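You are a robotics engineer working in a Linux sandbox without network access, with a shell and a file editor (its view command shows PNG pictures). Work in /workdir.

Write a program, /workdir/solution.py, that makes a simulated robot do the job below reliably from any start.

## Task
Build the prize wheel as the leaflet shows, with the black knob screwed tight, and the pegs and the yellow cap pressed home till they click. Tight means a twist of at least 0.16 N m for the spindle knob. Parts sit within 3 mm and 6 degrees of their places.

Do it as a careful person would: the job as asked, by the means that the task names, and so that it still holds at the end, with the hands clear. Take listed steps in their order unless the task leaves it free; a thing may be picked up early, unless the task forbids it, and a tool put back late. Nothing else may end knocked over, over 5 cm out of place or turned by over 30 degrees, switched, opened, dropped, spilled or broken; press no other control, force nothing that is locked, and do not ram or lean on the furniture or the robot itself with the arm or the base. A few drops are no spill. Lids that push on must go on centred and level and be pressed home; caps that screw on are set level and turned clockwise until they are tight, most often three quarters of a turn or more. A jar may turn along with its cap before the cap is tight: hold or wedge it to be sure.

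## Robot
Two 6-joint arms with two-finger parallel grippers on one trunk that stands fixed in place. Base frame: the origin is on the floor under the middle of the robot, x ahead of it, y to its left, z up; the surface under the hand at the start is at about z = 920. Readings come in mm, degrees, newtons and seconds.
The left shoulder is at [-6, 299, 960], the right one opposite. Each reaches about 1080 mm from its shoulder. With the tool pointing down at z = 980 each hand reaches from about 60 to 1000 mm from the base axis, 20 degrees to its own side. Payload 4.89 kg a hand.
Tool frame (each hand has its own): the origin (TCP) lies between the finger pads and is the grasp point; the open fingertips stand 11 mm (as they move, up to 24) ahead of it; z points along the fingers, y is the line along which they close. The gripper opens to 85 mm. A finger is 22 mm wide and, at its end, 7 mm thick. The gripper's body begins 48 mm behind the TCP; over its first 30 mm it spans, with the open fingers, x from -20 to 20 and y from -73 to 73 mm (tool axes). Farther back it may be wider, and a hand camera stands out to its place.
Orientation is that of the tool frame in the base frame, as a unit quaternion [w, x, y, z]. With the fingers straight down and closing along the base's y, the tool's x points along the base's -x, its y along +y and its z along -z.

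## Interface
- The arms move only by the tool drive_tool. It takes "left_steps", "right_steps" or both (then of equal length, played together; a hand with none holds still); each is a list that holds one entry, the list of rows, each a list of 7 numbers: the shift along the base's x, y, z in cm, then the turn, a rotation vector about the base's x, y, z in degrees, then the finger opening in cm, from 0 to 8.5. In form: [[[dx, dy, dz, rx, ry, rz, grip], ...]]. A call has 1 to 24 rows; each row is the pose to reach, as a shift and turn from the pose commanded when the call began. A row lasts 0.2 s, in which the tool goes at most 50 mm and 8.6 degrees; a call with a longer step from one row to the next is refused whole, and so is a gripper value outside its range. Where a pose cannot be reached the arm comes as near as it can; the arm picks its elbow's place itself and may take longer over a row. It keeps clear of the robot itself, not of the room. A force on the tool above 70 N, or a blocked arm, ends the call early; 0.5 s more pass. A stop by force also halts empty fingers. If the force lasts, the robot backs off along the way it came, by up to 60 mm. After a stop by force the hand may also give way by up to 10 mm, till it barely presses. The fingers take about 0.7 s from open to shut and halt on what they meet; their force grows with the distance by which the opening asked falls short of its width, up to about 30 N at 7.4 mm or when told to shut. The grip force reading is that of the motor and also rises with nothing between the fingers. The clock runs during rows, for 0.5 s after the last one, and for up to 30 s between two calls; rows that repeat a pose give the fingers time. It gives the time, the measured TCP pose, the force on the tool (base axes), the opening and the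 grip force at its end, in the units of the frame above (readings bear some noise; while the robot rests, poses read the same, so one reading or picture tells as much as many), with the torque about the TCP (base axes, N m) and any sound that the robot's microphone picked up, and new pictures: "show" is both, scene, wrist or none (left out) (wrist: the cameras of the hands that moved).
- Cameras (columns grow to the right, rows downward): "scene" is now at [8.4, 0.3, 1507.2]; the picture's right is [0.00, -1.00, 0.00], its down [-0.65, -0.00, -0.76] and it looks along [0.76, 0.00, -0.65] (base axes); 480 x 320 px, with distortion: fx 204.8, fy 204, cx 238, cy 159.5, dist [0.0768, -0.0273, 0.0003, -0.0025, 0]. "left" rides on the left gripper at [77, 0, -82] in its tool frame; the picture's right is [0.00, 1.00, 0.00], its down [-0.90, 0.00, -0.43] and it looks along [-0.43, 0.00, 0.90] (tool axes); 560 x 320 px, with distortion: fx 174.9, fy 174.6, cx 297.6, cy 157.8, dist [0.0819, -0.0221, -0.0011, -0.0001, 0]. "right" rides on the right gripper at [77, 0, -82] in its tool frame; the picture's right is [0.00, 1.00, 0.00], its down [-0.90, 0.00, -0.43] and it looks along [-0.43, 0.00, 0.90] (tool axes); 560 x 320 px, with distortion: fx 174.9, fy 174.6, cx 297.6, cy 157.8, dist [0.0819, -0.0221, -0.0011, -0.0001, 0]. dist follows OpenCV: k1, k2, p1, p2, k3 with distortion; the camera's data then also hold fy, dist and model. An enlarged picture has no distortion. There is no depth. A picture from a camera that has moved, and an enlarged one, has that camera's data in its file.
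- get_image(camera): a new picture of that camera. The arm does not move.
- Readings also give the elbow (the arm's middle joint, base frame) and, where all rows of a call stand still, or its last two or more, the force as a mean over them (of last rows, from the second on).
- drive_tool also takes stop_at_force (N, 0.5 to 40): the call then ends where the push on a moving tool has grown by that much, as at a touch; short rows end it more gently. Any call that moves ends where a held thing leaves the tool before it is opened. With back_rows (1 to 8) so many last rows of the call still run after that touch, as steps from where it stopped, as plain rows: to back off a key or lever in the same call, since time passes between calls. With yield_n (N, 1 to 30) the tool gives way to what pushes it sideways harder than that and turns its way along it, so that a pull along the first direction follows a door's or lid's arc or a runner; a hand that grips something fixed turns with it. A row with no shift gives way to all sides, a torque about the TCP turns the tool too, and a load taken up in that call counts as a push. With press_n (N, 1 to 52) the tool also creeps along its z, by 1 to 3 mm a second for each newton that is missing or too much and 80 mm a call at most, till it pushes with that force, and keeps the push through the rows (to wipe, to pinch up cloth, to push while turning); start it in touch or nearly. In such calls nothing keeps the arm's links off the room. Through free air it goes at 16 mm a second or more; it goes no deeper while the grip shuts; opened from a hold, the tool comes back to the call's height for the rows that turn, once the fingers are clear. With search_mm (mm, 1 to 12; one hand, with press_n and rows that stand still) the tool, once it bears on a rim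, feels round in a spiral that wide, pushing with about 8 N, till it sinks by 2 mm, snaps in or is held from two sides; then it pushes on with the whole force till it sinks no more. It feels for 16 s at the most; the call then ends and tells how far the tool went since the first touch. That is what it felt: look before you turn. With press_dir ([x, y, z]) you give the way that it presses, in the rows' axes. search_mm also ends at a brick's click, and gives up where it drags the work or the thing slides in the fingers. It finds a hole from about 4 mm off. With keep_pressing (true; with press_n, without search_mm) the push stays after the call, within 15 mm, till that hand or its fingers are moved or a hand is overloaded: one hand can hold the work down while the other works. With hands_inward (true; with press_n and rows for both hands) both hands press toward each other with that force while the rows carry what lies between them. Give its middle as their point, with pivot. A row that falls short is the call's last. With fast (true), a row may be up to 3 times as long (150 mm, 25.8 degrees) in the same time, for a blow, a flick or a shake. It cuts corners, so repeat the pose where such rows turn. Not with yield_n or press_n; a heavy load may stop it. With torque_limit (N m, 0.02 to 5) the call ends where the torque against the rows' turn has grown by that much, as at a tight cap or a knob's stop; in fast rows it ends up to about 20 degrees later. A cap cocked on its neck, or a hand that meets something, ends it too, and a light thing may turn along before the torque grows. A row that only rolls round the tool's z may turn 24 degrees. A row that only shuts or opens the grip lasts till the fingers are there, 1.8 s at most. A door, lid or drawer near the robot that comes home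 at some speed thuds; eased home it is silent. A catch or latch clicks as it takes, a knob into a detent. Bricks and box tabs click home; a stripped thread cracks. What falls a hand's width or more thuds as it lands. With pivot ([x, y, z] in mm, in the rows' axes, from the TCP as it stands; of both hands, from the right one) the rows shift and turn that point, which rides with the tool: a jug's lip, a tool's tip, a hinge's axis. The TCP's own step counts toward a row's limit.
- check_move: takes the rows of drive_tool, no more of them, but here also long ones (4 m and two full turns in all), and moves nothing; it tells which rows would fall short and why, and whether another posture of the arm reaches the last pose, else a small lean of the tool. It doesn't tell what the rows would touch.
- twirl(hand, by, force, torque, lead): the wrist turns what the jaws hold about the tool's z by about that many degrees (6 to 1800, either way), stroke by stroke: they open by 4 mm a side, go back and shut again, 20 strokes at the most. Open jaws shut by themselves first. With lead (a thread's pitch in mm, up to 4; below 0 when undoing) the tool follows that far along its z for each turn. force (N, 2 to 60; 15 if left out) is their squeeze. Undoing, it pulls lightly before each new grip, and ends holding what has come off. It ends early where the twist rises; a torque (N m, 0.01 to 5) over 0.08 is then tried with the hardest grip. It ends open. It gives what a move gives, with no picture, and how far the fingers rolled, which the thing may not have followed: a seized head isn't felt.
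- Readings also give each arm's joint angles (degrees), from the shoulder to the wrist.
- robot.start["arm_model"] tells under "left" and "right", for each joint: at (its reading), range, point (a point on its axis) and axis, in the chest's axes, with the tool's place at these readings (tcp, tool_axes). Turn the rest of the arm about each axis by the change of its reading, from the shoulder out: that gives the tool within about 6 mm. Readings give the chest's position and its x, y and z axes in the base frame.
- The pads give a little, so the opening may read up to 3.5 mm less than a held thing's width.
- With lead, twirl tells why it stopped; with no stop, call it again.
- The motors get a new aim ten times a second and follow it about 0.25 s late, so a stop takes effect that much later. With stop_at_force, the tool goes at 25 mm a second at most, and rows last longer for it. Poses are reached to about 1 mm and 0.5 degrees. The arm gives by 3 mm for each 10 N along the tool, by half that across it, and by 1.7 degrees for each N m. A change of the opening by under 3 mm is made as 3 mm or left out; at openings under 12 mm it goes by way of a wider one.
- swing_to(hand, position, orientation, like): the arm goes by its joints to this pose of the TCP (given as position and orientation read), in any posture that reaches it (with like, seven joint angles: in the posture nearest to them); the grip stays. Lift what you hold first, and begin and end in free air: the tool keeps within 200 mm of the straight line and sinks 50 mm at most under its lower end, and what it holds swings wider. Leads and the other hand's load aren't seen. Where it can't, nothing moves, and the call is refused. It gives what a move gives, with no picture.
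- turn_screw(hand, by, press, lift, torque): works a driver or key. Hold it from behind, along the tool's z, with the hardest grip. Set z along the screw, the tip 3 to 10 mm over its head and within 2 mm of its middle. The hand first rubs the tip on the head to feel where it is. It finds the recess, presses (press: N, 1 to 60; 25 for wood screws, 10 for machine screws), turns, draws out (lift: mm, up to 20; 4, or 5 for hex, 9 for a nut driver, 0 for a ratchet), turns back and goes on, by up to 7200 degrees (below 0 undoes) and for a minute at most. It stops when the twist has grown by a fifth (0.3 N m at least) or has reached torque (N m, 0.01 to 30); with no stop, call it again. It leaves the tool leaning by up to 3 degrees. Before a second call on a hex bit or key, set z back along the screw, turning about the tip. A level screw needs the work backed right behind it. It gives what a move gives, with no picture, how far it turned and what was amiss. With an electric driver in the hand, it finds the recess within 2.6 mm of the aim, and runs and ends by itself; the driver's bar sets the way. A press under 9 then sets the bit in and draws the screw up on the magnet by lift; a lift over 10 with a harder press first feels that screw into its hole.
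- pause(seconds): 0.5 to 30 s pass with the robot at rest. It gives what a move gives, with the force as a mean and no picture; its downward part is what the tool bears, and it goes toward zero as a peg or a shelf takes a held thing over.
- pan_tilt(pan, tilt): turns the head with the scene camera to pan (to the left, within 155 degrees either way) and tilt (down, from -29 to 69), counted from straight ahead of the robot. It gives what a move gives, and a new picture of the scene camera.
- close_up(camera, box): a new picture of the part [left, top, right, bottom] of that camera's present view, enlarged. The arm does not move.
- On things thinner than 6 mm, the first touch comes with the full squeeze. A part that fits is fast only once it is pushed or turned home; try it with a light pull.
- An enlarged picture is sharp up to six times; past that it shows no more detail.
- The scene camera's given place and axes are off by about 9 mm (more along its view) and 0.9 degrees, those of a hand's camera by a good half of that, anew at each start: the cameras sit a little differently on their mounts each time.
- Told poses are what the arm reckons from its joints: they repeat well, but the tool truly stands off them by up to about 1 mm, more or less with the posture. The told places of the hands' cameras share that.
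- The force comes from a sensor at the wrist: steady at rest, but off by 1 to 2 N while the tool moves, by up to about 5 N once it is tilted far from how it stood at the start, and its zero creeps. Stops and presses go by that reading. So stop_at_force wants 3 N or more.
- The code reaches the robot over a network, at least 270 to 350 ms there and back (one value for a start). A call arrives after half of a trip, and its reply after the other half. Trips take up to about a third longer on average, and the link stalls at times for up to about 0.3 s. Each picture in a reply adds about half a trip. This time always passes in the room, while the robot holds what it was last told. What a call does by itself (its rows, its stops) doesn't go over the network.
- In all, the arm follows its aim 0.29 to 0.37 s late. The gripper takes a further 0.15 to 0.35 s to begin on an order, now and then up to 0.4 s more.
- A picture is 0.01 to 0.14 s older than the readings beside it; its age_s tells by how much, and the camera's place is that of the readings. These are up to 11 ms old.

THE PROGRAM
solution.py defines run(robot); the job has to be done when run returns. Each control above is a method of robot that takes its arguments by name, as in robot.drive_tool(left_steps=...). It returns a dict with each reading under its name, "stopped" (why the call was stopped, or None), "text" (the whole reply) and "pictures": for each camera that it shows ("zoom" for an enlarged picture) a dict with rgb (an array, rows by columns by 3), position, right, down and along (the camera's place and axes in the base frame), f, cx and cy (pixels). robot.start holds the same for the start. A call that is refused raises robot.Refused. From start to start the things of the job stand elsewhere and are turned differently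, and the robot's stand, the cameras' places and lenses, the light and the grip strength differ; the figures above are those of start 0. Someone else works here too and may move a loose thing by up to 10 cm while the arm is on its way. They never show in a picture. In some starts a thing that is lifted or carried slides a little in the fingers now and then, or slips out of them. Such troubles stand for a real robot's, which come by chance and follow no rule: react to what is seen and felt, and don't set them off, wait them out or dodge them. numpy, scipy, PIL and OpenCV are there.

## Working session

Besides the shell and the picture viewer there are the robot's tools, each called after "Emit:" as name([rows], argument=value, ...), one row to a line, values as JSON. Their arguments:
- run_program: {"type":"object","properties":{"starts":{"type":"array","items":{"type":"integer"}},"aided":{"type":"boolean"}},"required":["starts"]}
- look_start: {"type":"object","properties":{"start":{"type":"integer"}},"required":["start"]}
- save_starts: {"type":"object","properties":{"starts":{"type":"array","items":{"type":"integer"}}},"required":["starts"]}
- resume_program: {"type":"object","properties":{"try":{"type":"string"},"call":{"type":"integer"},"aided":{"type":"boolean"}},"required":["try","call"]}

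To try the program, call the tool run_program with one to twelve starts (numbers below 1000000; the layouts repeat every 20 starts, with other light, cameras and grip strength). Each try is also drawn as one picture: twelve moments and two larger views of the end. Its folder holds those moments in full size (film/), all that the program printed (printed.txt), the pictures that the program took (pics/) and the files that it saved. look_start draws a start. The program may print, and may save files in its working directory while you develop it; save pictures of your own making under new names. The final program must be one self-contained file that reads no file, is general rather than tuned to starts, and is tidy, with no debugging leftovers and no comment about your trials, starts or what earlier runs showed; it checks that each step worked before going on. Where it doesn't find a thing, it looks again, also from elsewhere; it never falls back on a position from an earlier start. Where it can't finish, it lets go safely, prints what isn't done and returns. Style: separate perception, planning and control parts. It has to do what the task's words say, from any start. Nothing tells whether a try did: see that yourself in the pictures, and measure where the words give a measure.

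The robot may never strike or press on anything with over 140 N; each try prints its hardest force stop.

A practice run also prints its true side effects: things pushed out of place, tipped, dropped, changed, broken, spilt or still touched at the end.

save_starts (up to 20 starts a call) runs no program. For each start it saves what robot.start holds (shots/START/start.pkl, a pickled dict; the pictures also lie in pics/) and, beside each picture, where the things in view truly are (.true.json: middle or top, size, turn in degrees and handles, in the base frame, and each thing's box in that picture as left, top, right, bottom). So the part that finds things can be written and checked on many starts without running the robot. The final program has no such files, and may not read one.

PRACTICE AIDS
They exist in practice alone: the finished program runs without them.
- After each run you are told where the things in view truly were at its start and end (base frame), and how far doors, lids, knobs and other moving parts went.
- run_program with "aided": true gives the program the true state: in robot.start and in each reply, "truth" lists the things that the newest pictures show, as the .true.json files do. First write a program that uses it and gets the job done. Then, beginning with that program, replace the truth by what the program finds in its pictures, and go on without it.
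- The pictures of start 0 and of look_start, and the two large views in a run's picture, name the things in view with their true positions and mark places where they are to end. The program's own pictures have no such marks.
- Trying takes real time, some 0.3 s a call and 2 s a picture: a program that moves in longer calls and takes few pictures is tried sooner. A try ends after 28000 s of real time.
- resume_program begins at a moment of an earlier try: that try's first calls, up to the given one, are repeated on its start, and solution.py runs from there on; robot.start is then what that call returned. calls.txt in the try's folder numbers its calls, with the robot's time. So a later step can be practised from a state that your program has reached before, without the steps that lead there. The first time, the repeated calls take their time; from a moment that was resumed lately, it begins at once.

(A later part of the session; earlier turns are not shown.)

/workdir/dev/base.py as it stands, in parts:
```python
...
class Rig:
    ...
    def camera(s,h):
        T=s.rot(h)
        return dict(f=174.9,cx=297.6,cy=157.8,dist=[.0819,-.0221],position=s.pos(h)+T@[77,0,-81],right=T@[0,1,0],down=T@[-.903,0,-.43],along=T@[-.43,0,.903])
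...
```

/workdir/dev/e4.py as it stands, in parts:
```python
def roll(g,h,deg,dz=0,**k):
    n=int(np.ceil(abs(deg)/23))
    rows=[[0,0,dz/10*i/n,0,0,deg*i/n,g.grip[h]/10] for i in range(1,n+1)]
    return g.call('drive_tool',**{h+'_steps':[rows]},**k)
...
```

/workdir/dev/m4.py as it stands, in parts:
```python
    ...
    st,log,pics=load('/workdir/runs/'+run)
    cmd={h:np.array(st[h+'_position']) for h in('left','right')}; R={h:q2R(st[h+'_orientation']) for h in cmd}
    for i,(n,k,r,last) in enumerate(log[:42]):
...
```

```bash
mkdir -p /workdir/src; cd /workdir/src; cat > 00_head.py <<'E'
"""Builds the prize wheel in the leaflet's order.

Parts of this file: geometry, the kit's shapes, perception, planning, control, the job.
Lengths are in mm and angles in degrees, in the robot's base frame unless said otherwise.
"""
from dataclasses import dataclass, field

import cv2
import numpy as np
from scipy.optimize import least_squares
from scipy.spatial.transform import Rotation


# ======================================================================================
# Geometry
# ======================================================================================

X, Y, Z = np.eye(3)


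def turn(vector):
    """Rotation matrix of a rotation vector in degrees."""
    return Rotation.from_rotvec(np.array(vector, float), degrees=True).as_matrix()


def turn_vector(matrix):
    return Rotation.from_matrix(matrix).as_rotvec(degrees=True)


def unit(vector):
    return vector / np.linalg.norm(vector, axis=-1, keepdims=True)


def wrap(angle, period=360.0):
    return (angle + period / 2) % period - period / 2


def heading(vector):
    return np.degrees(np.arctan2(vector[1], vector[0]))


def level_distance(a, b):
    return float(np.hypot(a[0] - b[0], a[1] - b[1]))


class Pose:
    """A rigid placement: position p and rotation matrix R."""

    def __init__(self, p=(0, 0, 0), R=None):
        self.p = np.array(p, float)
        self.R = np.eye(3) if R is None else R

    @classmethod
    def upright(cls, p, yaw=0.0):
        return cls(p, turn(yaw * Z))

    def __matmul__(self, other):
        return Pose(self.place(other.p), self.R @ other.R)

    def inverse(self):
        return Pose(-self.R.T @ self.p, self.R.T)

    def place(self, points):
        return np.asarray(points, float) @ self.R.T + self.p

    def local(self, points):
        return (np.asarray(points, float) - self.p) @ self.R

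    def shifted(self, by):
        return Pose(self.p + by, self.R)

    def turned(self, vector, about):
        R = turn(vector)
        return Pose(about + R @ (self.p - about), R @ self.R)

    @property
    def yaw(self):
        return heading(self.R[:, 0])

    @property
    def lean(self):
        return float(np.degrees(np.arccos(np.clip(self.R[2, 2], -1, 1))))
E
cat > 10_shapes.py <<'E'


# ======================================================================================
# Shapes
# ======================================================================================

def circle(centre, radius, spacing):
    """Points and tangents of a level circle."""
    angles = np.linspace(0, 2 * np.pi, int(np.clip(2 * np.pi * radius / spacing, 16, 90)),
                         endpoint=False)
    radial = np.stack([np.cos(angles), np.sin(angles), 0 * angles], 1)
    return centre + radius * radial, np.cross(Z, radial)


def segment(a, b, spacing):
    """Points and tangents of a straight edge, short of its ends."""
    count = int(np.clip(np.linalg.norm(b - a) / spacing, 2, 30))
    steps = (np.arange(count)[:, None] + 1) / (count + 1)
    return a + steps * (b - a), np.tile(unit(b - a), (count, 1))


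def rectangle(half_x, half_y, x=0.0, y=0.0):
    return [(x - half_x, y - half_y), (x + half_x, y - half_y),
            (x + half_x, y + half_y), (x - half_x, y + half_y)]


class Round:
    """A solid of revolution about z. Profile: (radius, height, shows as an edge)."""

    def __init__(self, profile):
        self.radii, self.heights, self.sharp = np.array(profile, float).T

    def distance(self, points):
        height = points[..., 2]
        radial = np.hypot(points[..., 0], points[..., 1])
        radial = radial - np.interp(height, self.heights, self.radii)
        return combine(radial, np.maximum(self.heights[0] - height, height - self.heights[-1]))

    def edges(self, eye, spacing):
        rings = zip(self.radii, self.heights, self.sharp)
        found = [circle(height * Z, radius, spacing) for radius, height, sharp in rings if sharp]
        away, bearing = np.hypot(eye[0], eye[1]), np.arctan2(eye[1], eye[0])
        for r0, r1, z0, z1 in zip(self.radii, self.radii[1:], self.heights, self.heights[1:]):
            cosine = (r0 + (r1 - r0) / (z1 - z0) * (eye[2] - z0)) / max(away, 1e-6)
            if abs(cosine) < 0.95 and z1 - z0 > 2.5:
                for angle in bearing + np.arccos(cosine) * np.array([1, -1]):
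                    out = np.array([np.cos(angle), np.sin(angle), 0])
                    found.append(segment(r0 * out + z0 * Z, r1 * out + z1 * Z, spacing))
        return found


class Block:
    """A prism along z over a convex, anticlockwise outline."""

    def __init__(self, outline, low, high, foot=True):
        self.corners = np.array([(x, y, 0) for x, y in outline], float)
        self.low, self.high, self.foot = low, high, foot
        self.normals = np.cross(unit(np.roll(self.corners, -1, 0) - self.corners), Z)
        self.offsets = (self.normals * self.corners).sum(1)

    def distance(self, points):
        height = points[..., 2]
        return combine((points @ self.normals.T - self.offsets).max(-1),
                       np.maximum(self.low - height, height - self.high))

    def edges(self, eye, spacing):
        found = []
        for a, b in zip(self.corners, np.roll(self.corners, -1, 0)):
            found.append(segment(a + self.high * Z, b + self.high * Z, spacing))
            found.append(segment(a + self.low * Z, a + self.high * Z, spacing))
            if self.foot:
                found.append(segment(a + self.low * Z, b + self.low * Z, spacing))
        return found


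def combine(sideways, upward):
    """Signed distance of a prism from those of its wall and of its faces."""
    outside = np.hypot(np.maximum(sideways, 0), np.maximum(upward, 0))
    return outside + np.minimum(np.maximum(sideways, upward), 0)


@dataclass
class Shape:
    """Solids, with rings (centre, radius) and lines (from, to) that show on their faces."""
    solids: list
    rings: list = field(default_factory=list)
    lines: list = field(default_factory=list)
    spacing: float = 1.5

    def __add__(self, other):
        return Shape(self.solids + other.solids, self.rings + other.rings,
                     self.lines + other.lines, self.spacing)

    def distance(self, points):
        return np.min([solid.distance(points) for solid in self.solids], 0)

    def edges(self, eye):
        found = [edge for solid in self.solids for edge in solid.edges(eye, self.spacing)]
        found += [circle(np.array(c, float), r, self.spacing) for c, r in self.rings]
        found += [segment(np.array(a, float), np.array(b, float), self.spacing)
                  for a, b in self.lines]
        return np.vstack([p for p, _ in found]), np.vstack([t for _, t in found])


def square_mouth(half, height, x=0.0):
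    corners = [(*corner, height) for corner in rectangle(half, half, x)]
    return list(zip(corners, corners[1:] + corners[:1]))
E
cat > 20_fit.py <<'E'


# ======================================================================================
# Perception
# ======================================================================================

class View:
    """An enlarged (so undistorted) picture with its camera, corrected for the camera's mount."""

    def __init__(self, picture, mount=None, hand=None):
        axes = np.array([picture["right"], picture["down"], picture["along"]], float).T
        self.told = Pose(picture["position"], Rotation.from_matrix(axes).as_matrix())
        self.camera = self.told if mount is None else self.told @ mount
        self.focal = float(picture["f"])
        self.centre = np.array([picture["cx"], picture["cy"]], float)
        self.rgb = np.asarray(picture["rgb"])
        self.lab = cv2.cvtColor(self.rgb.astype(np.float32) / 255, cv2.COLOR_RGB2LAB)
        self.size = np.array(self.rgb.shape[1::-1])
        self.hand = [] if hand is None else [hand]

    def project(self, points, camera=None):
        seen = (camera or self.camera).local(points)
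        return self.centre + self.focal * seen[..., :2] / np.maximum(seen[..., 2:], 1.0)

    def on_level(self, pixels, height):
        """Where the pixels' rays meet a level plane."""
        flat = (np.asarray(pixels, float) - self.centre) / self.focal
        rays = np.concatenate([flat, np.ones_like(flat[..., :1])], -1) @ self.camera.R.T
        return self.camera.p + rays * (height - self.camera.p[2]) / np.minimum(rays[..., 2:], -1e-3)

    def scale(self, point):
        """Pixels per mm at a point."""
        return self.focal / max(self.camera.local(point)[2], 1.0)

    def contains(self, pixels, margin=3):
        return ((pixels > margin) & (pixels < self.size - 1 - margin)).all(-1)


def sample(image, pixels):
    pixels = pixels.astype(np.float32)
    return cv2.remap(image, pixels[..., 0], pixels[..., 1], cv2.INTER_LINEAR,
                     borderMode=cv2.BORDER_REPLICATE)


def unhidden(view, points, bodies):
    """Which points the camera sees past the bodies, given as (shape, pose)."""
    steps = np.r_[0.4, 0.8, 1.5, 2.5, 4, 6, np.arange(9, 100, 5.0)]
    rays = points[:, None] + steps[:, None] * unit(view.camera.p - points)[:, None]
    clear = view.contains(view.project(points))
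    for shape, pose in bodies:
        clear &= shape.distance(pose.local(rays)).min(1) > -0.08
    return clear


def outline(view, shape, pose, blockers=()):
    """The visible edge points of a shape (in its own frame), their pixels and image normals."""
    points, tangents = shape.edges(pose.local(view.camera.p))
    keep = unhidden(view, pose.place(points), [(shape, pose), *blockers, *view.hand])
    points, tangents = points[keep], tangents[keep]
    pixels = view.project(pose.place(points))
    along = view.project(pose.place(points + 0.1 * tangents)) - pixels + 1e-9
    return points, pixels, unit(along) @ np.array([[0, 1], [-1, 0]])


def sweep(view, shape, pose, shifts, step, blockers=()):
    """How well the outline lies on the picture's edges, for each shift of the pose."""
    points, _, normals = outline(view, shape, pose, blockers)
    if len(points) < 12:
        return np.zeros(len(shifts))
    thin = slice(None, None, 1 + len(points) // 150)
    points, normals = pose.place(points[thin]), normals[thin].astype(np.float32)
    blur = max(0.7, 0.5 * step * view.scale(pose.p))
    smooth = cv2.GaussianBlur(view.lab, (0, 0), blur)
    pixels = view.project(points + shifts[:, None])
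    slope = (sample(smooth, pixels + blur * normals) - sample(smooth, pixels - blur * normals))
    along = normals[:, ::-1] * np.float32([1, -1])
    twist = (sample(smooth, pixels + blur * along) - sample(smooth, pixels - blur * along))
    strength = np.maximum(np.linalg.norm(slope, axis=-1) - np.linalg.norm(twist, axis=-1), 0)
    return (view.contains(pixels) * strength / (strength + 4)).mean(1)


def grid(reach, step, a=X, b=Y):
    """Shifts in the plane of a and b, out to a reach."""
    ticks = np.arange(-np.floor(reach / step), np.floor(reach / step) + 1) * step
    u, v = (axis.ravel() for axis in np.meshgrid(ticks, ticks))
    inside = np.hypot(u, v) <= reach + 1e-6
    return u[inside, None] * a + v[inside, None] * b


def best_start(view, shape, poses, shifts, step, blockers=()):
    """Of all poses under all shifts, the one whose outline fits best, with its score."""
    best = (-1.0, poses[0])
    for pose in poses:
        scores = sweep(view, shape, pose, shifts, step, blockers)
        if scores.max() > best[0]:
            best = (scores.max(), pose.shifted(shifts[scores.argmax()]))
    return best[1], best[0]


def nearest_edges(view, pixels, normals, reach):
    """Offset along each normal to the likeliest edge within reach (px), and its contrast."""
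    ticks = np.arange(-np.ceil(reach) - 2, np.ceil(reach) + 2.1, 0.5)
    smooth = cv2.GaussianBlur(view.lab, (0, 0), 1.0)
    profiles = sample(smooth, pixels[:, None] + ticks[:, None] * normals[:, None])
    slope = np.linalg.norm(profiles[:, 4:] - profiles[:, :-4], axis=-1)
    before, middle, after = slope[:, :-2], slope[:, 1:-1], slope[:, 2:]
    offsets = ticks[3:-3] + 0.25 * (after - before) / np.maximum(2 * middle - before - after, 1e-6)
    peak = (middle >= before) & (middle > after) & (middle > 1.2)
    merit = peak * middle / (middle + 8) * np.exp(-(ticks[3:-3] / reach) ** 2)
    rows, best = np.arange(len(pixels)), merit.argmax(1)
    found = merit[rows, best] > 0
    return np.where(found, offsets[rows, best], reach), found * middle[rows, best]


@dataclass
class Match:
    """A fitted pose; support is the share of the outline that lies on edges of the picture."""
    pose: Pose
    support: float = 0.0
    points: np.ndarray = None
    targets: np.ndarray = None
    normals: np.ndarray = None
    weights: np.ndarray = None

    def misfit(self, view, pose, camera=None):
        pixels = view.project(pose.place(self.points), camera)
        return ((pixels - self.targets) * self.normals).sum(1) * self.weights


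ON_LEVEL = (9, 9, 0, 0, 0, 0)
TURNING = (9, 9, 0, 0, 0, 9)
FREE = (9, 9, 9, 5, 5, 9)


def refine(view, shape, start, freedom, blockers=(), frame=None, reach=1.6):
    """Pulls a pose onto the picture's edges.

    freedom: how far it may shift along and turn about each axis of the frame (0: not at all).
    """
    frame = frame or Pose(start.p)
    freedom = np.array(freedom, float)
    loose = freedom > 0

    def moved(values):
        change = np.zeros(6)
        change[loose] = values * freedom[loose]
        return start.turned(frame.R @ change[3:], frame.p).shifted(frame.R @ change[:3])

    values, scale = np.zeros(loose.sum()), view.scale(start.p)
    fine = max(0.25, 0.8 / scale)
    for width in (reach, reach * 0.6, 2.4 * fine, 2 * fine, 2 * fine):
        points, pixels, normals = outline(view, shape, moved(values), blockers)
        if len(points) < 12:
            return Match(start)
        offsets, contrast = nearest_edges(view, pixels, normals, max(width * scale, 1.5))
        weights = np.sqrt(contrast / (contrast + 6)) / (0.5 * width * scale)
        match = Match(start, 0.0, points, pixels + offsets[:, None] * normals, normals, weights)
        values = least_squares(lambda v: np.r_[match.misfit(view, moved(v)), v], values,
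                               loss="cauchy", max_nfev=8, diff_step=1e-3).x
    match.pose = moved(values)
    close = np.abs(match.misfit(view, match.pose)) < 1.6 * fine * scale * match.weights
    match.support = float((close * np.minimum(contrast / 3, 1)).mean())
    return match


def calibrate(views, matches, guess):
    """The camera's true place on its mount, and the pose of the level thing that all views show.

    Returns also the largest disagreement (mm) left between the views.
    """
    def unpack(values):
        mount = Pose(values[:3], turn(values[3:6]))
        return mount, guess.turned(values[9:12], guess.p).shifted(values[6:9])

    marks = 60 * np.array([X, Y, -X, -Y])
    seen = [view.camera.inverse() @ match.pose for view, match in zip(views, matches)]

    def disagreement(values):
        mount, pose = unpack(values)
        return np.array([(view.told @ mount @ local).place(marks) - pose.place(marks)
                         for view, local in zip(views, seen)])

    def misfit(values):
        priors = np.r_[values[:3] / 5, values[3:6] / 0.6, unpack(values)[1].R[:2, 2] / 0.004]
        return np.r_[disagreement(values).ravel() / 0.5, priors]

    values = least_squares(misfit, np.zeros(12)).x
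    return *unpack(values), float(np.linalg.norm(disagreement(values).mean(1), axis=1).max())
E
cat > 15_kit.py <<'E'


PEG_CIRCLE = 68.0
PEG_HOLES = [turn((30 + 60 * k) * Z) @ (PEG_CIRCLE * X) + 10 * Z for k in range(6)]
SOCKET_X = 102.0

PLINTH = Shape([Block(rectangle(88.8, 59.8, 29), 0, 11.8, foot=False),
                Round([(5, 12, 1), (5, 69, 1)]), Round([(4, 69, 0), (4, 80, 0), (3, 81, 1)]),
                Block(rectangle(11.2, 11.2, SOCKET_X), 12, 34)],
               lines=square_mouth(6.3, 33.5, SOCKET_X), spacing=3)
BEARING = Shape([Round([(15, 0.4, 1), (15, 19.6, 1)])], rings=[(20 * Z, 5.6)])
WHEEL = Shape([Round([(80, 0, 0), (80, 9.7, 0)]), Round([(19, 10, 1), (19, 27.7, 1)])],
              rings=[(28 * Z, 5.6), (10 * Z, 77)] + [(hole, 4.0) for hole in PEG_HOLES], spacing=3)
PLATE = Shape([Round([(22, 0.4, 1), (22, 7.6, 1)])], rings=[(8 * Z, 5.6)])
KNOB = Shape([Round([(16, 0, 1), (16, 18, 1), (13, 21, 0), (5, 23, 0)])])
PEG = Shape([Round([(3.5, 0, 1), (3.5, 9, 0)]), Round([(6.5, 9, 1), (6.5, 30, 1), (4.5, 32, 1)])],
            spacing=1)
POST = Shape([Block(rectangle(6, 6), 0, 60), Block(rectangle(4, 4), 60, 69),
              Round([(3.5, 69, 0), (3.5, 78.5, 1), (2.2, 80, 1)])], spacing=1)
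ARROW = Shape([Block([(-50, 0), (-28, -12), (12, -12), (12, 12), (-28, 12)], 0, 10)],
              lines=square_mouth(4.5, 10))
CAP = Shape([Round([(9, 0, 1), (9, 14, 1), (5, 17, 0)])], spacing=1)
CUP = Shape([Round([(10, 0, 1), (10, 9, 1)])])
POST_BLOCK = Shape([Block(rectangle(11, 11), 0, 18)])


def fingertip(opening):
    """How far the fingertips stand ahead of the TCP."""
    return 24.0 - 0.93 * (57.15 - np.sqrt(57.15 ** 2 - (opening / 2 - 5) ** 2))


def gripper_boxes(opening):
    """The gripper as boxes (x range, y range, z range) in the tool frame."""
    tip, gap = fingertip(opening), opening / 2
    finger = [((-11, 11), (gap, gap + 7), (tip - 38, tip)),
              ((-8, 8), (gap + 7, gap + 14), (tip - 38, tip - 7)),
              ((-19, 19), (gap, gap + 34), (tip - 62, tip - 39)),
              ((-19, 19), (gap, 73), (-95, tip - 62))]
    mirrored = [(x, (-y[1], -y[0]), z) for x, y, z in finger]
    body = [((-20, 20), (-30, 30), (-95, -48)), ((-54, -30), (-20, 20), (-120, -76)),
            ((62, 100), (-22, 22), (-112, -76))]
    return finger + mirrored + body


def gripper_shape(opening):
    """The fingers, as they hide things from their own camera."""
    return Shape([Block([(x[0], y[0]), (x[1], y[0]), (x[1], y[1]), (x[0], y[1])], *z)
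                  for x, y, z in gripper_boxes(opening)[:8]])
E
cd ../dev; cat > lib.py <<'E'
import glob,pickle,sys
exec(''.join(open(f).read() for f in sorted(glob.glob('/workdir/src/[0-4]*.py'))))
def q2R(q): return Rotation.from_quat([q[1],q[2],q[3],q[0]]).as_matrix()
def load(run):
    st,log=pickle.load(open('/workdir/runs/'+run+'/log.pkl','rb')); out=[]
    for i,(n,k,r,last) in enumerate(log):
        for c,p in r.get('pictures',{}).items():
            if c=='zoom': out.append(dict(p,call=i+1,cam=k.get('camera',c),state=last,truth=r.get('truth')))
    return out
def mk(p,mount=None):
    h=p['cam']; s=p['state']
    tool=Pose(s[h+'_position'],q2R(s[h+'_orientation']))
    v=View(p,mount,(gripper_shape(s[h+'_grip_width']),tool)); v.tool=tool; return v
def overlay(v,items,size=460,half=None,gamma=.75):
    px=np.vstack([outline(v,s,p)[1] for s,p in items[:1]])
    c=(px.min(0)+px.max(0))/2; half=half or (px.max(0)-px.min(0)).max()*.56+4; k=size/(2*half)
    M=np.array([[k,0,size/2-k*c[0]],[0,k,size/2-k*c[1]]])
    im=cv2.warpAffine((255*(v.rgb/255.)**gamma).astype(np.uint8),M,(size,size),flags=cv2.INTER_CUBIC)
    for s,p in items:
        for u in outline(v,s,p)[1]:
            q=M@[*u,1]; cv2.circle(im,(int(q[0]*8),int(q[1]*8)),9,(0,255,255),-1,cv2.LINE_AA,3)
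    return im
def sheet(ims,cols=4,name='/workdir/a.png'):
    ims=ims+[0*ims[0]]*(-len(ims)%cols)
    cv2.imwrite(name,np.vstack([np.hstack(ims[i:i+cols]) for i in range(0,len(ims),cols)])[...,::-1])
E
cat > t1.py <<'E'
from lib import *
import time
A=load('005_start3'); B=load('006_start3'); C=load('008_start3')
print([(i,p['cam'],p['call']) for i,p in enumerate(B)],[(i,p['cam'],p['call']) for i,p in enumerate(C)])
ims=[]
def go(p,shape,pos,mount=None,fr=FREE,reach=8,show=True):
    v=mk(p,mount); t=time.time()
    st,sc=best_start(v,shape,[Pose(pos)],grid(reach,.8),.8)
    m=refine(v,shape,st,fr); print((m.pose.p-pos).round(2),turn_vector(m.pose.R).round(2),round(sc,2),round(m.support,2),round(time.time()-t,2))
    if show: ims.append(overlay(v,[(shape,m.pose)]))
    return v,m
mL=Pose([-1.19,-2.47,-6.94],turn([-.03,-.28,.14]))
for i in (0,1): go(A[i],WHEEL,[608,307,940],mL)
go(A[2],BEARING,[778,272,940],mL,ON_LEVEL); go(A[4],PLATE,[778,352,948],mL,ON_LEVEL)
go(A[6],PLINTH,[593,102,940],mL,TURNING);go(A[7],PLINTH,[593,102,940],mL,TURNING);go(A[8],PLINTH,[593,102,940],mL,TURNING)
v,m=go(C[0],WHEEL,[593,102,972])
mR=v.told.inverse()@Pose([593,102,972])@m.pose.inverse()@v.told; print(mR.p,turn_vector(mR.R))
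sheet(ims)
ims=[]
for i,s,p in [(10,PEG+CUP,[543,-108,940]),(14,CAP,[673,-143,940]),(16,ARROW,[773,-138,948]),(17,ARROW,[773,-138,948]),(18,POST+POST_BLOCK,[758,-58,940]),(19,POST+POST_BLOCK,[758,-58,940]),(18,KNOB,[745,-89,940]),(19,KNOB,[745,-89,940])]:
    go(A[i],s,p,mR,ON_LEVEL,3)
sheet(ims,4,'/workdir/b.png')
E
python3 t1.py
```

```text
[(0, 'left', 11), (1, 'left', 15), (2, 'left', 30), (3, 'left', 34), (4, 'left', 48), (5, 'left', 52), (6, 'right', 68), (7, 'right', 72)] [(0, 'right', 39), (1, 'right', 49), (2, 'right', 53), (3, 'right', 76), (4, 'right', 80)]
[ 0.31 -0.36  1.16] [-0.13 -0.06 -0.03] 0.76 0.97 0.07
[0.28 0.38 1.13] [-0.01  0.02 -0.24] 0.77 0.93 0.06
[ 0.82 -0.52  0.  ] [0. 0. 0.] 0.71 0.97 0.03
[ 1.02 -0.46  0.  ] [0. 0. 0.] 0.73 0.98 0.04
[ 1.07 -0.37  0.  ] [ 0.    0.   -0.03] 0.56 0.83 0.06
[ 0.26 -0.04  0.  ] [0.   0.   0.12] 0.62 0.83 0.06
[ 0.47 -0.85  0.  ] [0.   0.   0.22] 0.67 1.0 0.06
[ 6.77 -0.44  3.64] [0.3  0.23 0.13] 0.5 0.72 0.06
[ 1.64463377 -8.52509128  0.32667255] [-0.22824485 -0.33013626 -0.01281526]
[ 0.1 -0.1  0. ] [0. 0. 0.] 0.51 0.9 0.05
[ 0.03 -0.31  0.  ] [0. 0. 0.] 0.7 0.96 0.03
[-0.38  0.03  0.  ] [0. 0. 0.] 0.73 0.98 0.04
[ 1.41 -0.1   0.  ] [0. 0. 0.] 0.71 0.92 0.05
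[-0.13 -0.2   0.  ] [0. 0. 0.] 0.5 0.75 0.09
[ 0.95 -0.37  0.  ] [0. 0. 0.] 0.48 0.69 0.09
[ 0.54 -0.1   0.  ] [0. 0. 0.] 0.53 0.92 0.03
[1.08 0.53 0.  ] [0. 0. 0.] 0.56 0.74 0.04
```

View /workdir/a.png

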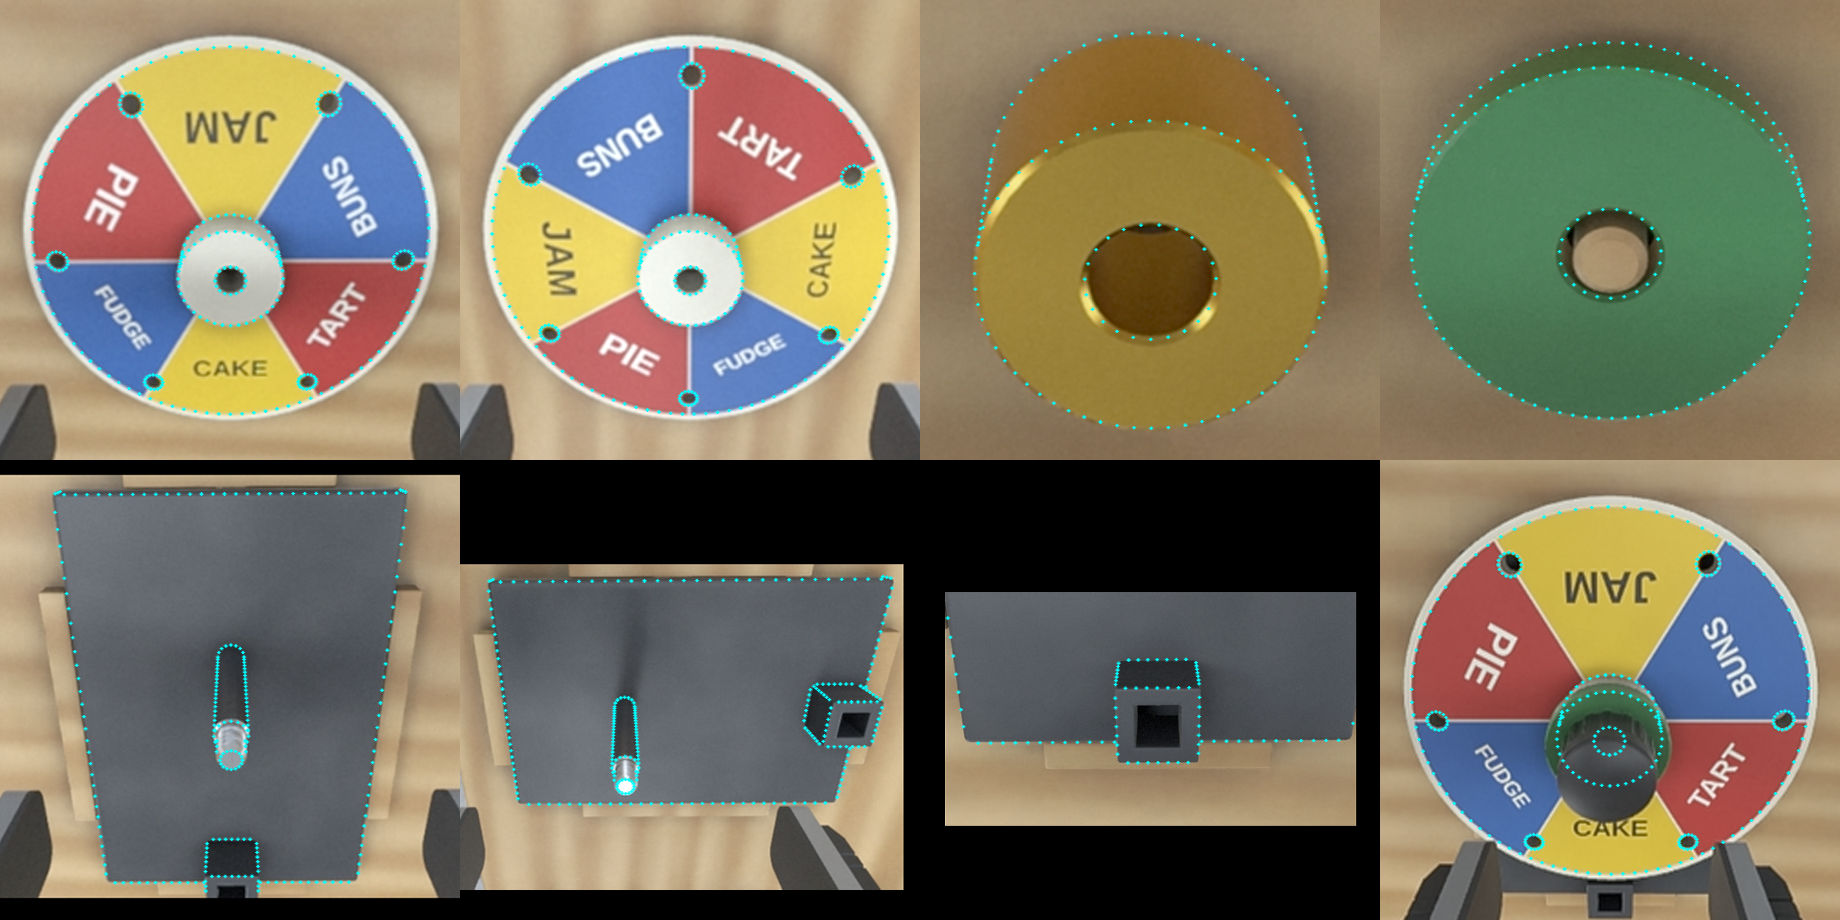

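View /workdir/b.png

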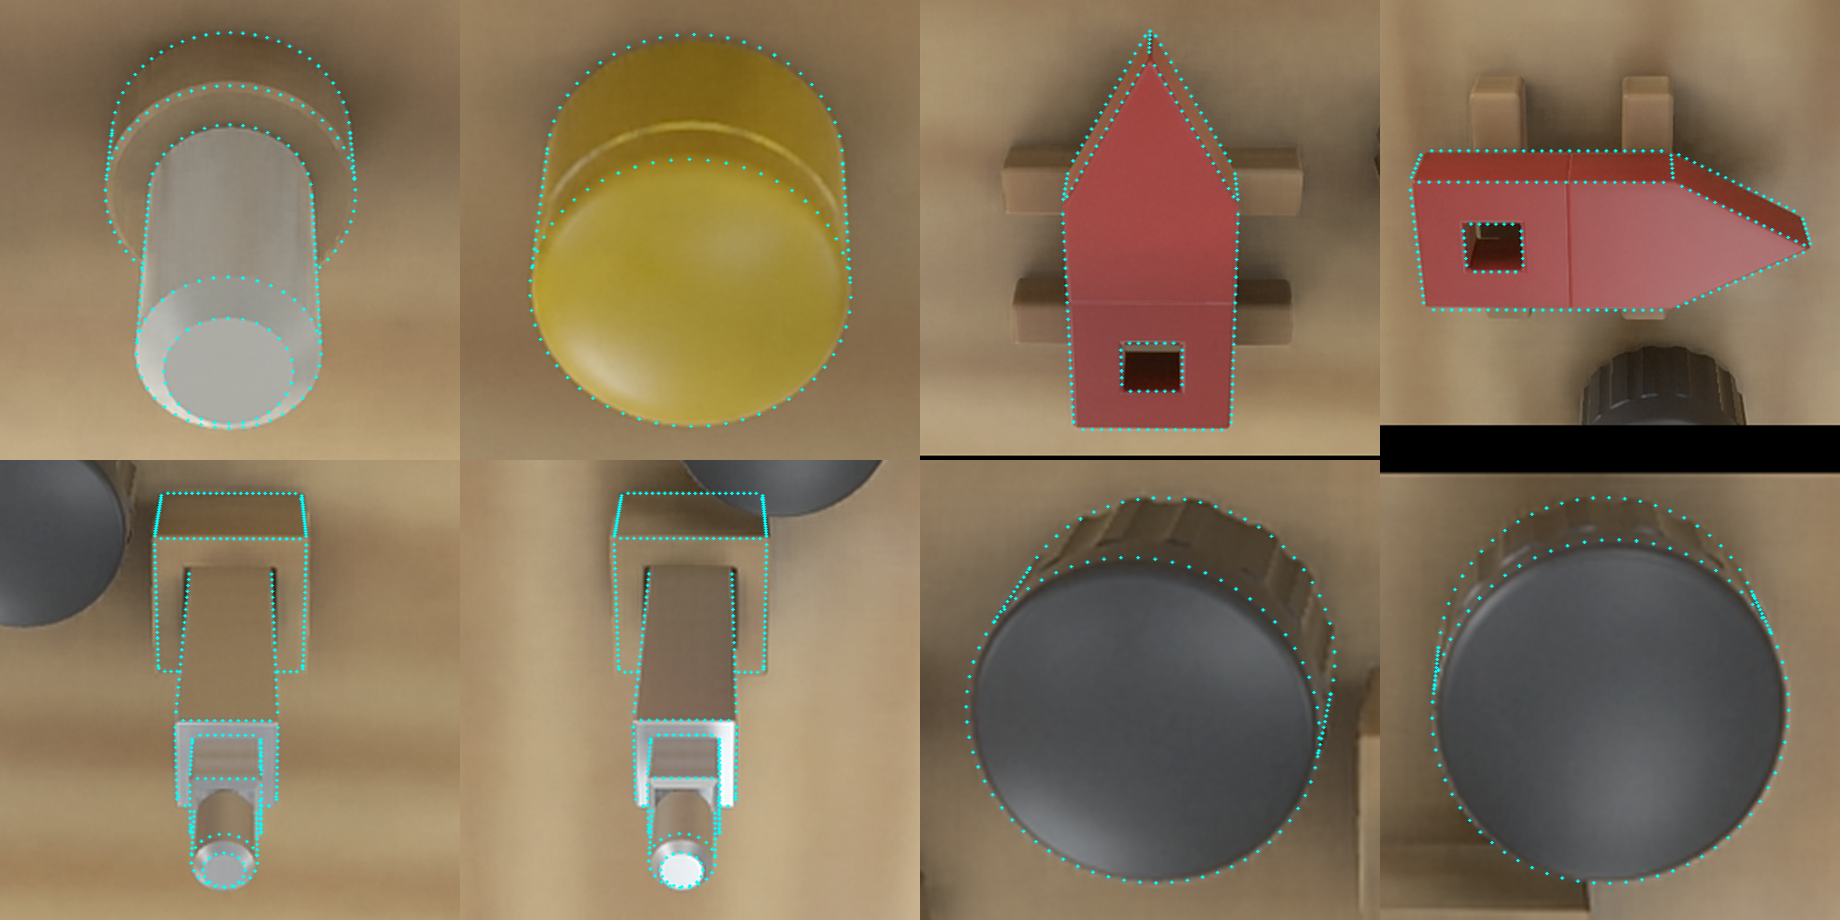

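```bash
cd /workdir/src; cat > 50_reach.py <<'E'


# ======================================================================================
# Planning
# ======================================================================================

DOWN = np.diag([-1.0, 1.0, -1.0])


def hand_rotation(yaw=0.0, tilt=0.0):
    """Fingers down and turned by yaw; a positive tilt swings them away from the camera's side."""
    return turn(yaw * Z) @ turn(-tilt * Y) @ DOWN


def swing_and_yaw(R):
    """Splits a hand's rotation into a yaw and the swing that then takes its fingers off plumb."""
    axis = np.cross(-Z, R[:, 2])
    angle = np.degrees(np.arctan2(np.linalg.norm(axis), -R[2, 2]))
    swing = angle * axis / max(np.linalg.norm(axis), 1e-9)
    return swing, heading((turn(-swing) @ R @ DOWN)[:, 0])


class Reach:
    """What one arm can reach, from the link lengths in the robot's arm model."""

    def __init__(self, model, chest):
        points, axes = np.array(model["point"]), np.array(model["axis"])
        across = unit(axes[1])
        self.base = points[0] + chest
        self.length = sum(np.linalg.norm(np.cross(points[b] - points[a], across))
                          for a, b in ((1, 3), (3, 4)))
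        self.offset = (points[5] - points[0]) @ across
        self.wrist = abs((points[6] - points[5]) @ axes[5])
        self.tool = abs((points[5] - np.array(model["tcp"])) @ axes[6])
        self.roll_limit = model["range"][6][1] - 6.0

    def heading(self, pose):
        """The direction of the plane in which the arm bends."""
        centre = pose.p - self.tool * pose.R[:, 2] - self.base
        sine = np.clip(self.offset / np.hypot(centre[0], centre[1]), -1, 1)
        return heading(centre) - np.degrees(np.arcsin(sine))

    def posture(self, pose):
        """How far the arm is short of stretched out (mm), and the roll of its last joint."""
        angle, fingers = np.radians(self.heading(pose)), pose.R[:, 2]
        across = np.array([-np.sin(angle), np.cos(angle), 0])
        forward = unit(np.cross(fingers, across))
        wrist = pose.p - self.tool * fingers - self.wrist * forward - self.base
        roll = heading([-pose.R[:, 0] @ forward, -pose.R[:, 0] @ np.cross(forward, fingers)])
        return self.length - np.linalg.norm(np.cross(wrist, across)), roll

    def allows(self, pose, slack=12.0):
        spare, roll = self.posture(pose)
        return spare >= slack and abs(roll) <= self.roll_limit

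    def drawn_in(self, pose):
        """The pose, drawn towards the shoulder until it is in reach."""
        inward = unit((self.base - pose.p) * [1, 1, 0])
        for _ in range(100):
            if self.posture(pose)[0] >= 10:
                break
            pose = pose.shifted(4 * inward)
        return pose

    def between(self, a, b, step):
        """Poses from a (left out) to b, a row apart, that keep the last joint within its range."""
        (swing_a, yaw_a), (swing_b, yaw_b) = swing_and_yaw(a.R), swing_and_yaw(b.R)
        yaw_a, yaw_b = (self.heading(pose) + wrap(yaw - self.heading(pose))
                        for pose, yaw in ((a, yaw_a), (b, yaw_b)))
        distance, swing = np.linalg.norm(b.p - a.p), np.linalg.norm(swing_b - swing_a)
        angle = np.hypot(swing, yaw_b - yaw_a)
        count = int(np.ceil(max(distance / step, angle / 7.8, 1)))
        return [Pose(a.p + s * (b.p - a.p), turn(swing_a + s * (swing_b - swing_a))
                     @ hand_rotation(yaw_a + s * (yaw_b - yaw_a)))
                for s in np.arange(1, count + 1) / count]
E
cat > 60_arm.py <<'E'


# ======================================================================================
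# Control
# ======================================================================================

GIVE = 0.3          # mm per N by which the arm gives along the tool
MOST_ROWS = 24


def pose_of(reply, side):
    w, x, y, z = reply[side + "_orientation"]
    return Pose(reply[side + "_position"], Rotation.from_quat([x, y, z, w]).as_matrix())


def enlarge(robot, name, lens, camera, points, margin):
    """An enlarged picture round the points; lens is any plain picture of that camera."""
    size = np.array(lens["rgb"].shape[1::-1])
    low, high = np.zeros(2), size
    if points is not None:
        seen = camera.local(points)
        depth = np.maximum(seen[:, 2:], 30.0)
        flat = seen[:, :2] / depth
        squared = np.minimum((flat ** 2).sum(1, keepdims=True), 2.0)
        k1, k2 = lens.get("dist", (0, 0))[:2]
        pixels = [lens["cx"], lens["cy"]] + lens["f"] * flat * (1 + k1 * squared + k2 * squared ** 2)
        spare = margin * lens["f"] / depth
        low, high = (pixels - spare).min(0), (pixels + spare).max(0)
    half = size / 2 * np.clip(((high - low) / size).max(), 1 / 6, 1)
    middle = np.clip((low + high) / 2, half, size - half)
    box = [int(round(value)) for value in (*(middle - half), *(middle + half))]
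    return robot.close_up(camera=name, box=box)["pictures"]["zoom"]


class Arm:
    """One arm with its gripper and camera."""

    def __init__(self, robot, side):
        self.robot, self.side = robot, side
        start = robot.start
        self.reach = Reach(start["arm_model"][side], np.array(start["chest position"]))
        self.reply = start
        self.aim = self.pose
        self.opening = min(self.width, 85.0)
        self.lens = start["pictures"][side]
        self.told_camera = self.pose.inverse() @ View(self.lens).told
        self.mount = None
        self.clicked = False

    @property
    def pose(self):
        return pose_of(self.reply, self.side)

    @property
    def width(self):
        return float(self.reply[self.side + "_grip_width"])

    @property
    def force(self):
        return np.array(self.reply[self.side + "_contact_force"], float)

    @property
    def moment(self):
        return np.array(self.reply[self.side + "_moment"], float)

    @property
    def camera(self):
        """The camera's pose in the tool frame."""
        return self.told_camera @ (self.mount or Pose())

    def drive(self, steps, **options):
        """Plays (pose, opening) steps; returns why they were stopped, or None."""
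        for first in range(0, len(steps), MOST_ROWS):
            part = steps[first:first + MOST_ROWS]
            rows = [[float(value) for value in (*(pose.p - self.aim.p) / 10,
                                                *turn_vector(pose.R @ self.aim.R.T), opening / 10)]
                    for pose, opening in part]
            self.reply = self.robot.drive_tool(**{self.side + "_steps": [rows]}, **options)
            self.aim, self.opening = part[-1]
            self.clicked |= any(word in str(self.reply.get("heard", "")) for word in ("snap", "click"))
            error = self.pose.p - self.aim.p
            if self.reply["stopped"] or "press_n" in options or np.linalg.norm(error) > 2.5:
                self.aim = self.pose
            else:
                drift = turn_vector(self.pose.R @ self.aim.R.T)
                self.aim = Pose(self.aim.p + 0.3 * error, turn(0.3 * drift) @ self.aim.R)
            if self.reply["stopped"]:
                return self.reply["stopped"]
        return None

    def move(self, *waypoints, opening=None, step=45.0, **options):
        """Goes through the waypoints, at most step mm a row."""
        opening = self.opening if opening is None else opening
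        poses = []
        for a, b in zip((self.aim, *waypoints), waypoints):
            poses += self.reach.between(a, b, step)
        return self.drive([(pose, opening) for pose in poses], **options)

    def set_opening(self, opening):
        self.drive([(self.aim, opening)])

    def press(self, force, **options):
        """Pushes straight down with that force."""
        rows = 2 if "search_mm" in options else 4
        return self.drive([(self.aim, self.opening)] * rows, press_n=float(force),
                          press_dir=[0, 0, -1], **options)

    def look(self, points=None, margin=10.0):
        """A view of the hand's camera, enlarged round the points."""
        picture = enlarge(self.robot, self.side, self.lens, self.pose @ self.camera,
                          None if points is None else np.atleast_2d(points), margin)
        return View(picture, self.mount, (gripper_shape(self.width), self.pose))
E
cd ../dev; cat > logger.py <<'E'


# ---- development logger (not part of the final program)
import pickle as _pickle, traceback as _tb, time as _time
class _Logged:
    def __init__(s,robot):
        s._r=robot; s.start=robot.start; s.Refused=robot.Refused; s.log=[]; s.last=robot.start; s.notes=[]
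    def __getattr__(s,name):
        def call(**k):
            r=getattr(s._r,name)(**k)
            if 'left_position' in r: s.last=r
            s.log.append((name,k,{a:b for a,b in r.items()},{a:b for a,b in s.last.items() if a not in('pictures','text','truth')}))
            return r
        return call
    def save(s):
        import cv2
        out=[]
        for n,k,r,last in s.log:
            r=dict(r)
            r['pictures']={c:{a:b for a,b in p.items() if a!='rgb'} for c,p in r.get('pictures',{}).items()}
            out.append((n,k,r,last))
        _pickle.dump((s.start,out,s.notes),open('log2.pkl','wb'))
_run=run
def run(robot):
    global LOG
    LOG=_Logged(robot)
    try: _run(LOG)
    except Exception: print(_tb.format_exc())
    finally: LOG.save()
E
cat > e6.py <<'E'
def run(robot):
    W=np.array([t['centre'] for t in robot.start['truth'] if t['name']=='painted wheel'][0],float); W[2]=940
    L,R=Arm(robot,'left'),Arm(robot,'right')
    L.move(Pose([380,450,1200],hand_rotation())); R.move(Pose([380,-450,1200],hand_rotation()))
    r=robot.pan_tilt(pan=0,tilt=38); lens=r['pictures']['scene']
    enlarge(robot,'scene',lens,View(lens).told,None,0)
    def calib(A,W,h):
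        for yaw,tilt,side in [(0,0,0),(-70,0,60),(0,25,0),(70,0,-60)] :
            Rm=hand_rotation(yaw,tilt); ray=Rm@unit(np.array([-.3,side/200,.95]))
            cam=W+[0,0,10]-ray*h
            if tilt: cam=W+[0,0,10]-(Rm@unit(np.array([-.05,0,1])))*(h+20)
            P=Pose(cam-Rm@A.camera.p,Rm); print(A.side,P.p.round(),A.reach.posture(P))
            A.move(P); A.look(W+80*np.array([X,Y,-X,-Y])+10*Z,15)
    calib(L,W,215)
    S=W+[-15,-205,0]
    for A,c in((L,S+[60,190,0]),(L,S+[60,0,0]),(R,S+[60,-190,0])):
        if A is R: L.move(Pose([380,450,1200],hand_rotation()))
        P=A.reach.drawn_in(Pose(c+[0,0,190],hand_rotation())); print(P.p); A.move(P,opening=85); A.look(c+np.array([[150,150,0],[-150,150,0],[150,-150,0],[-150,-150,0]]),0)
    R.look()
E
cat ../src/[0-6]*.py e6.py logger.py > ../solution.py
```

```text
(no output)
```

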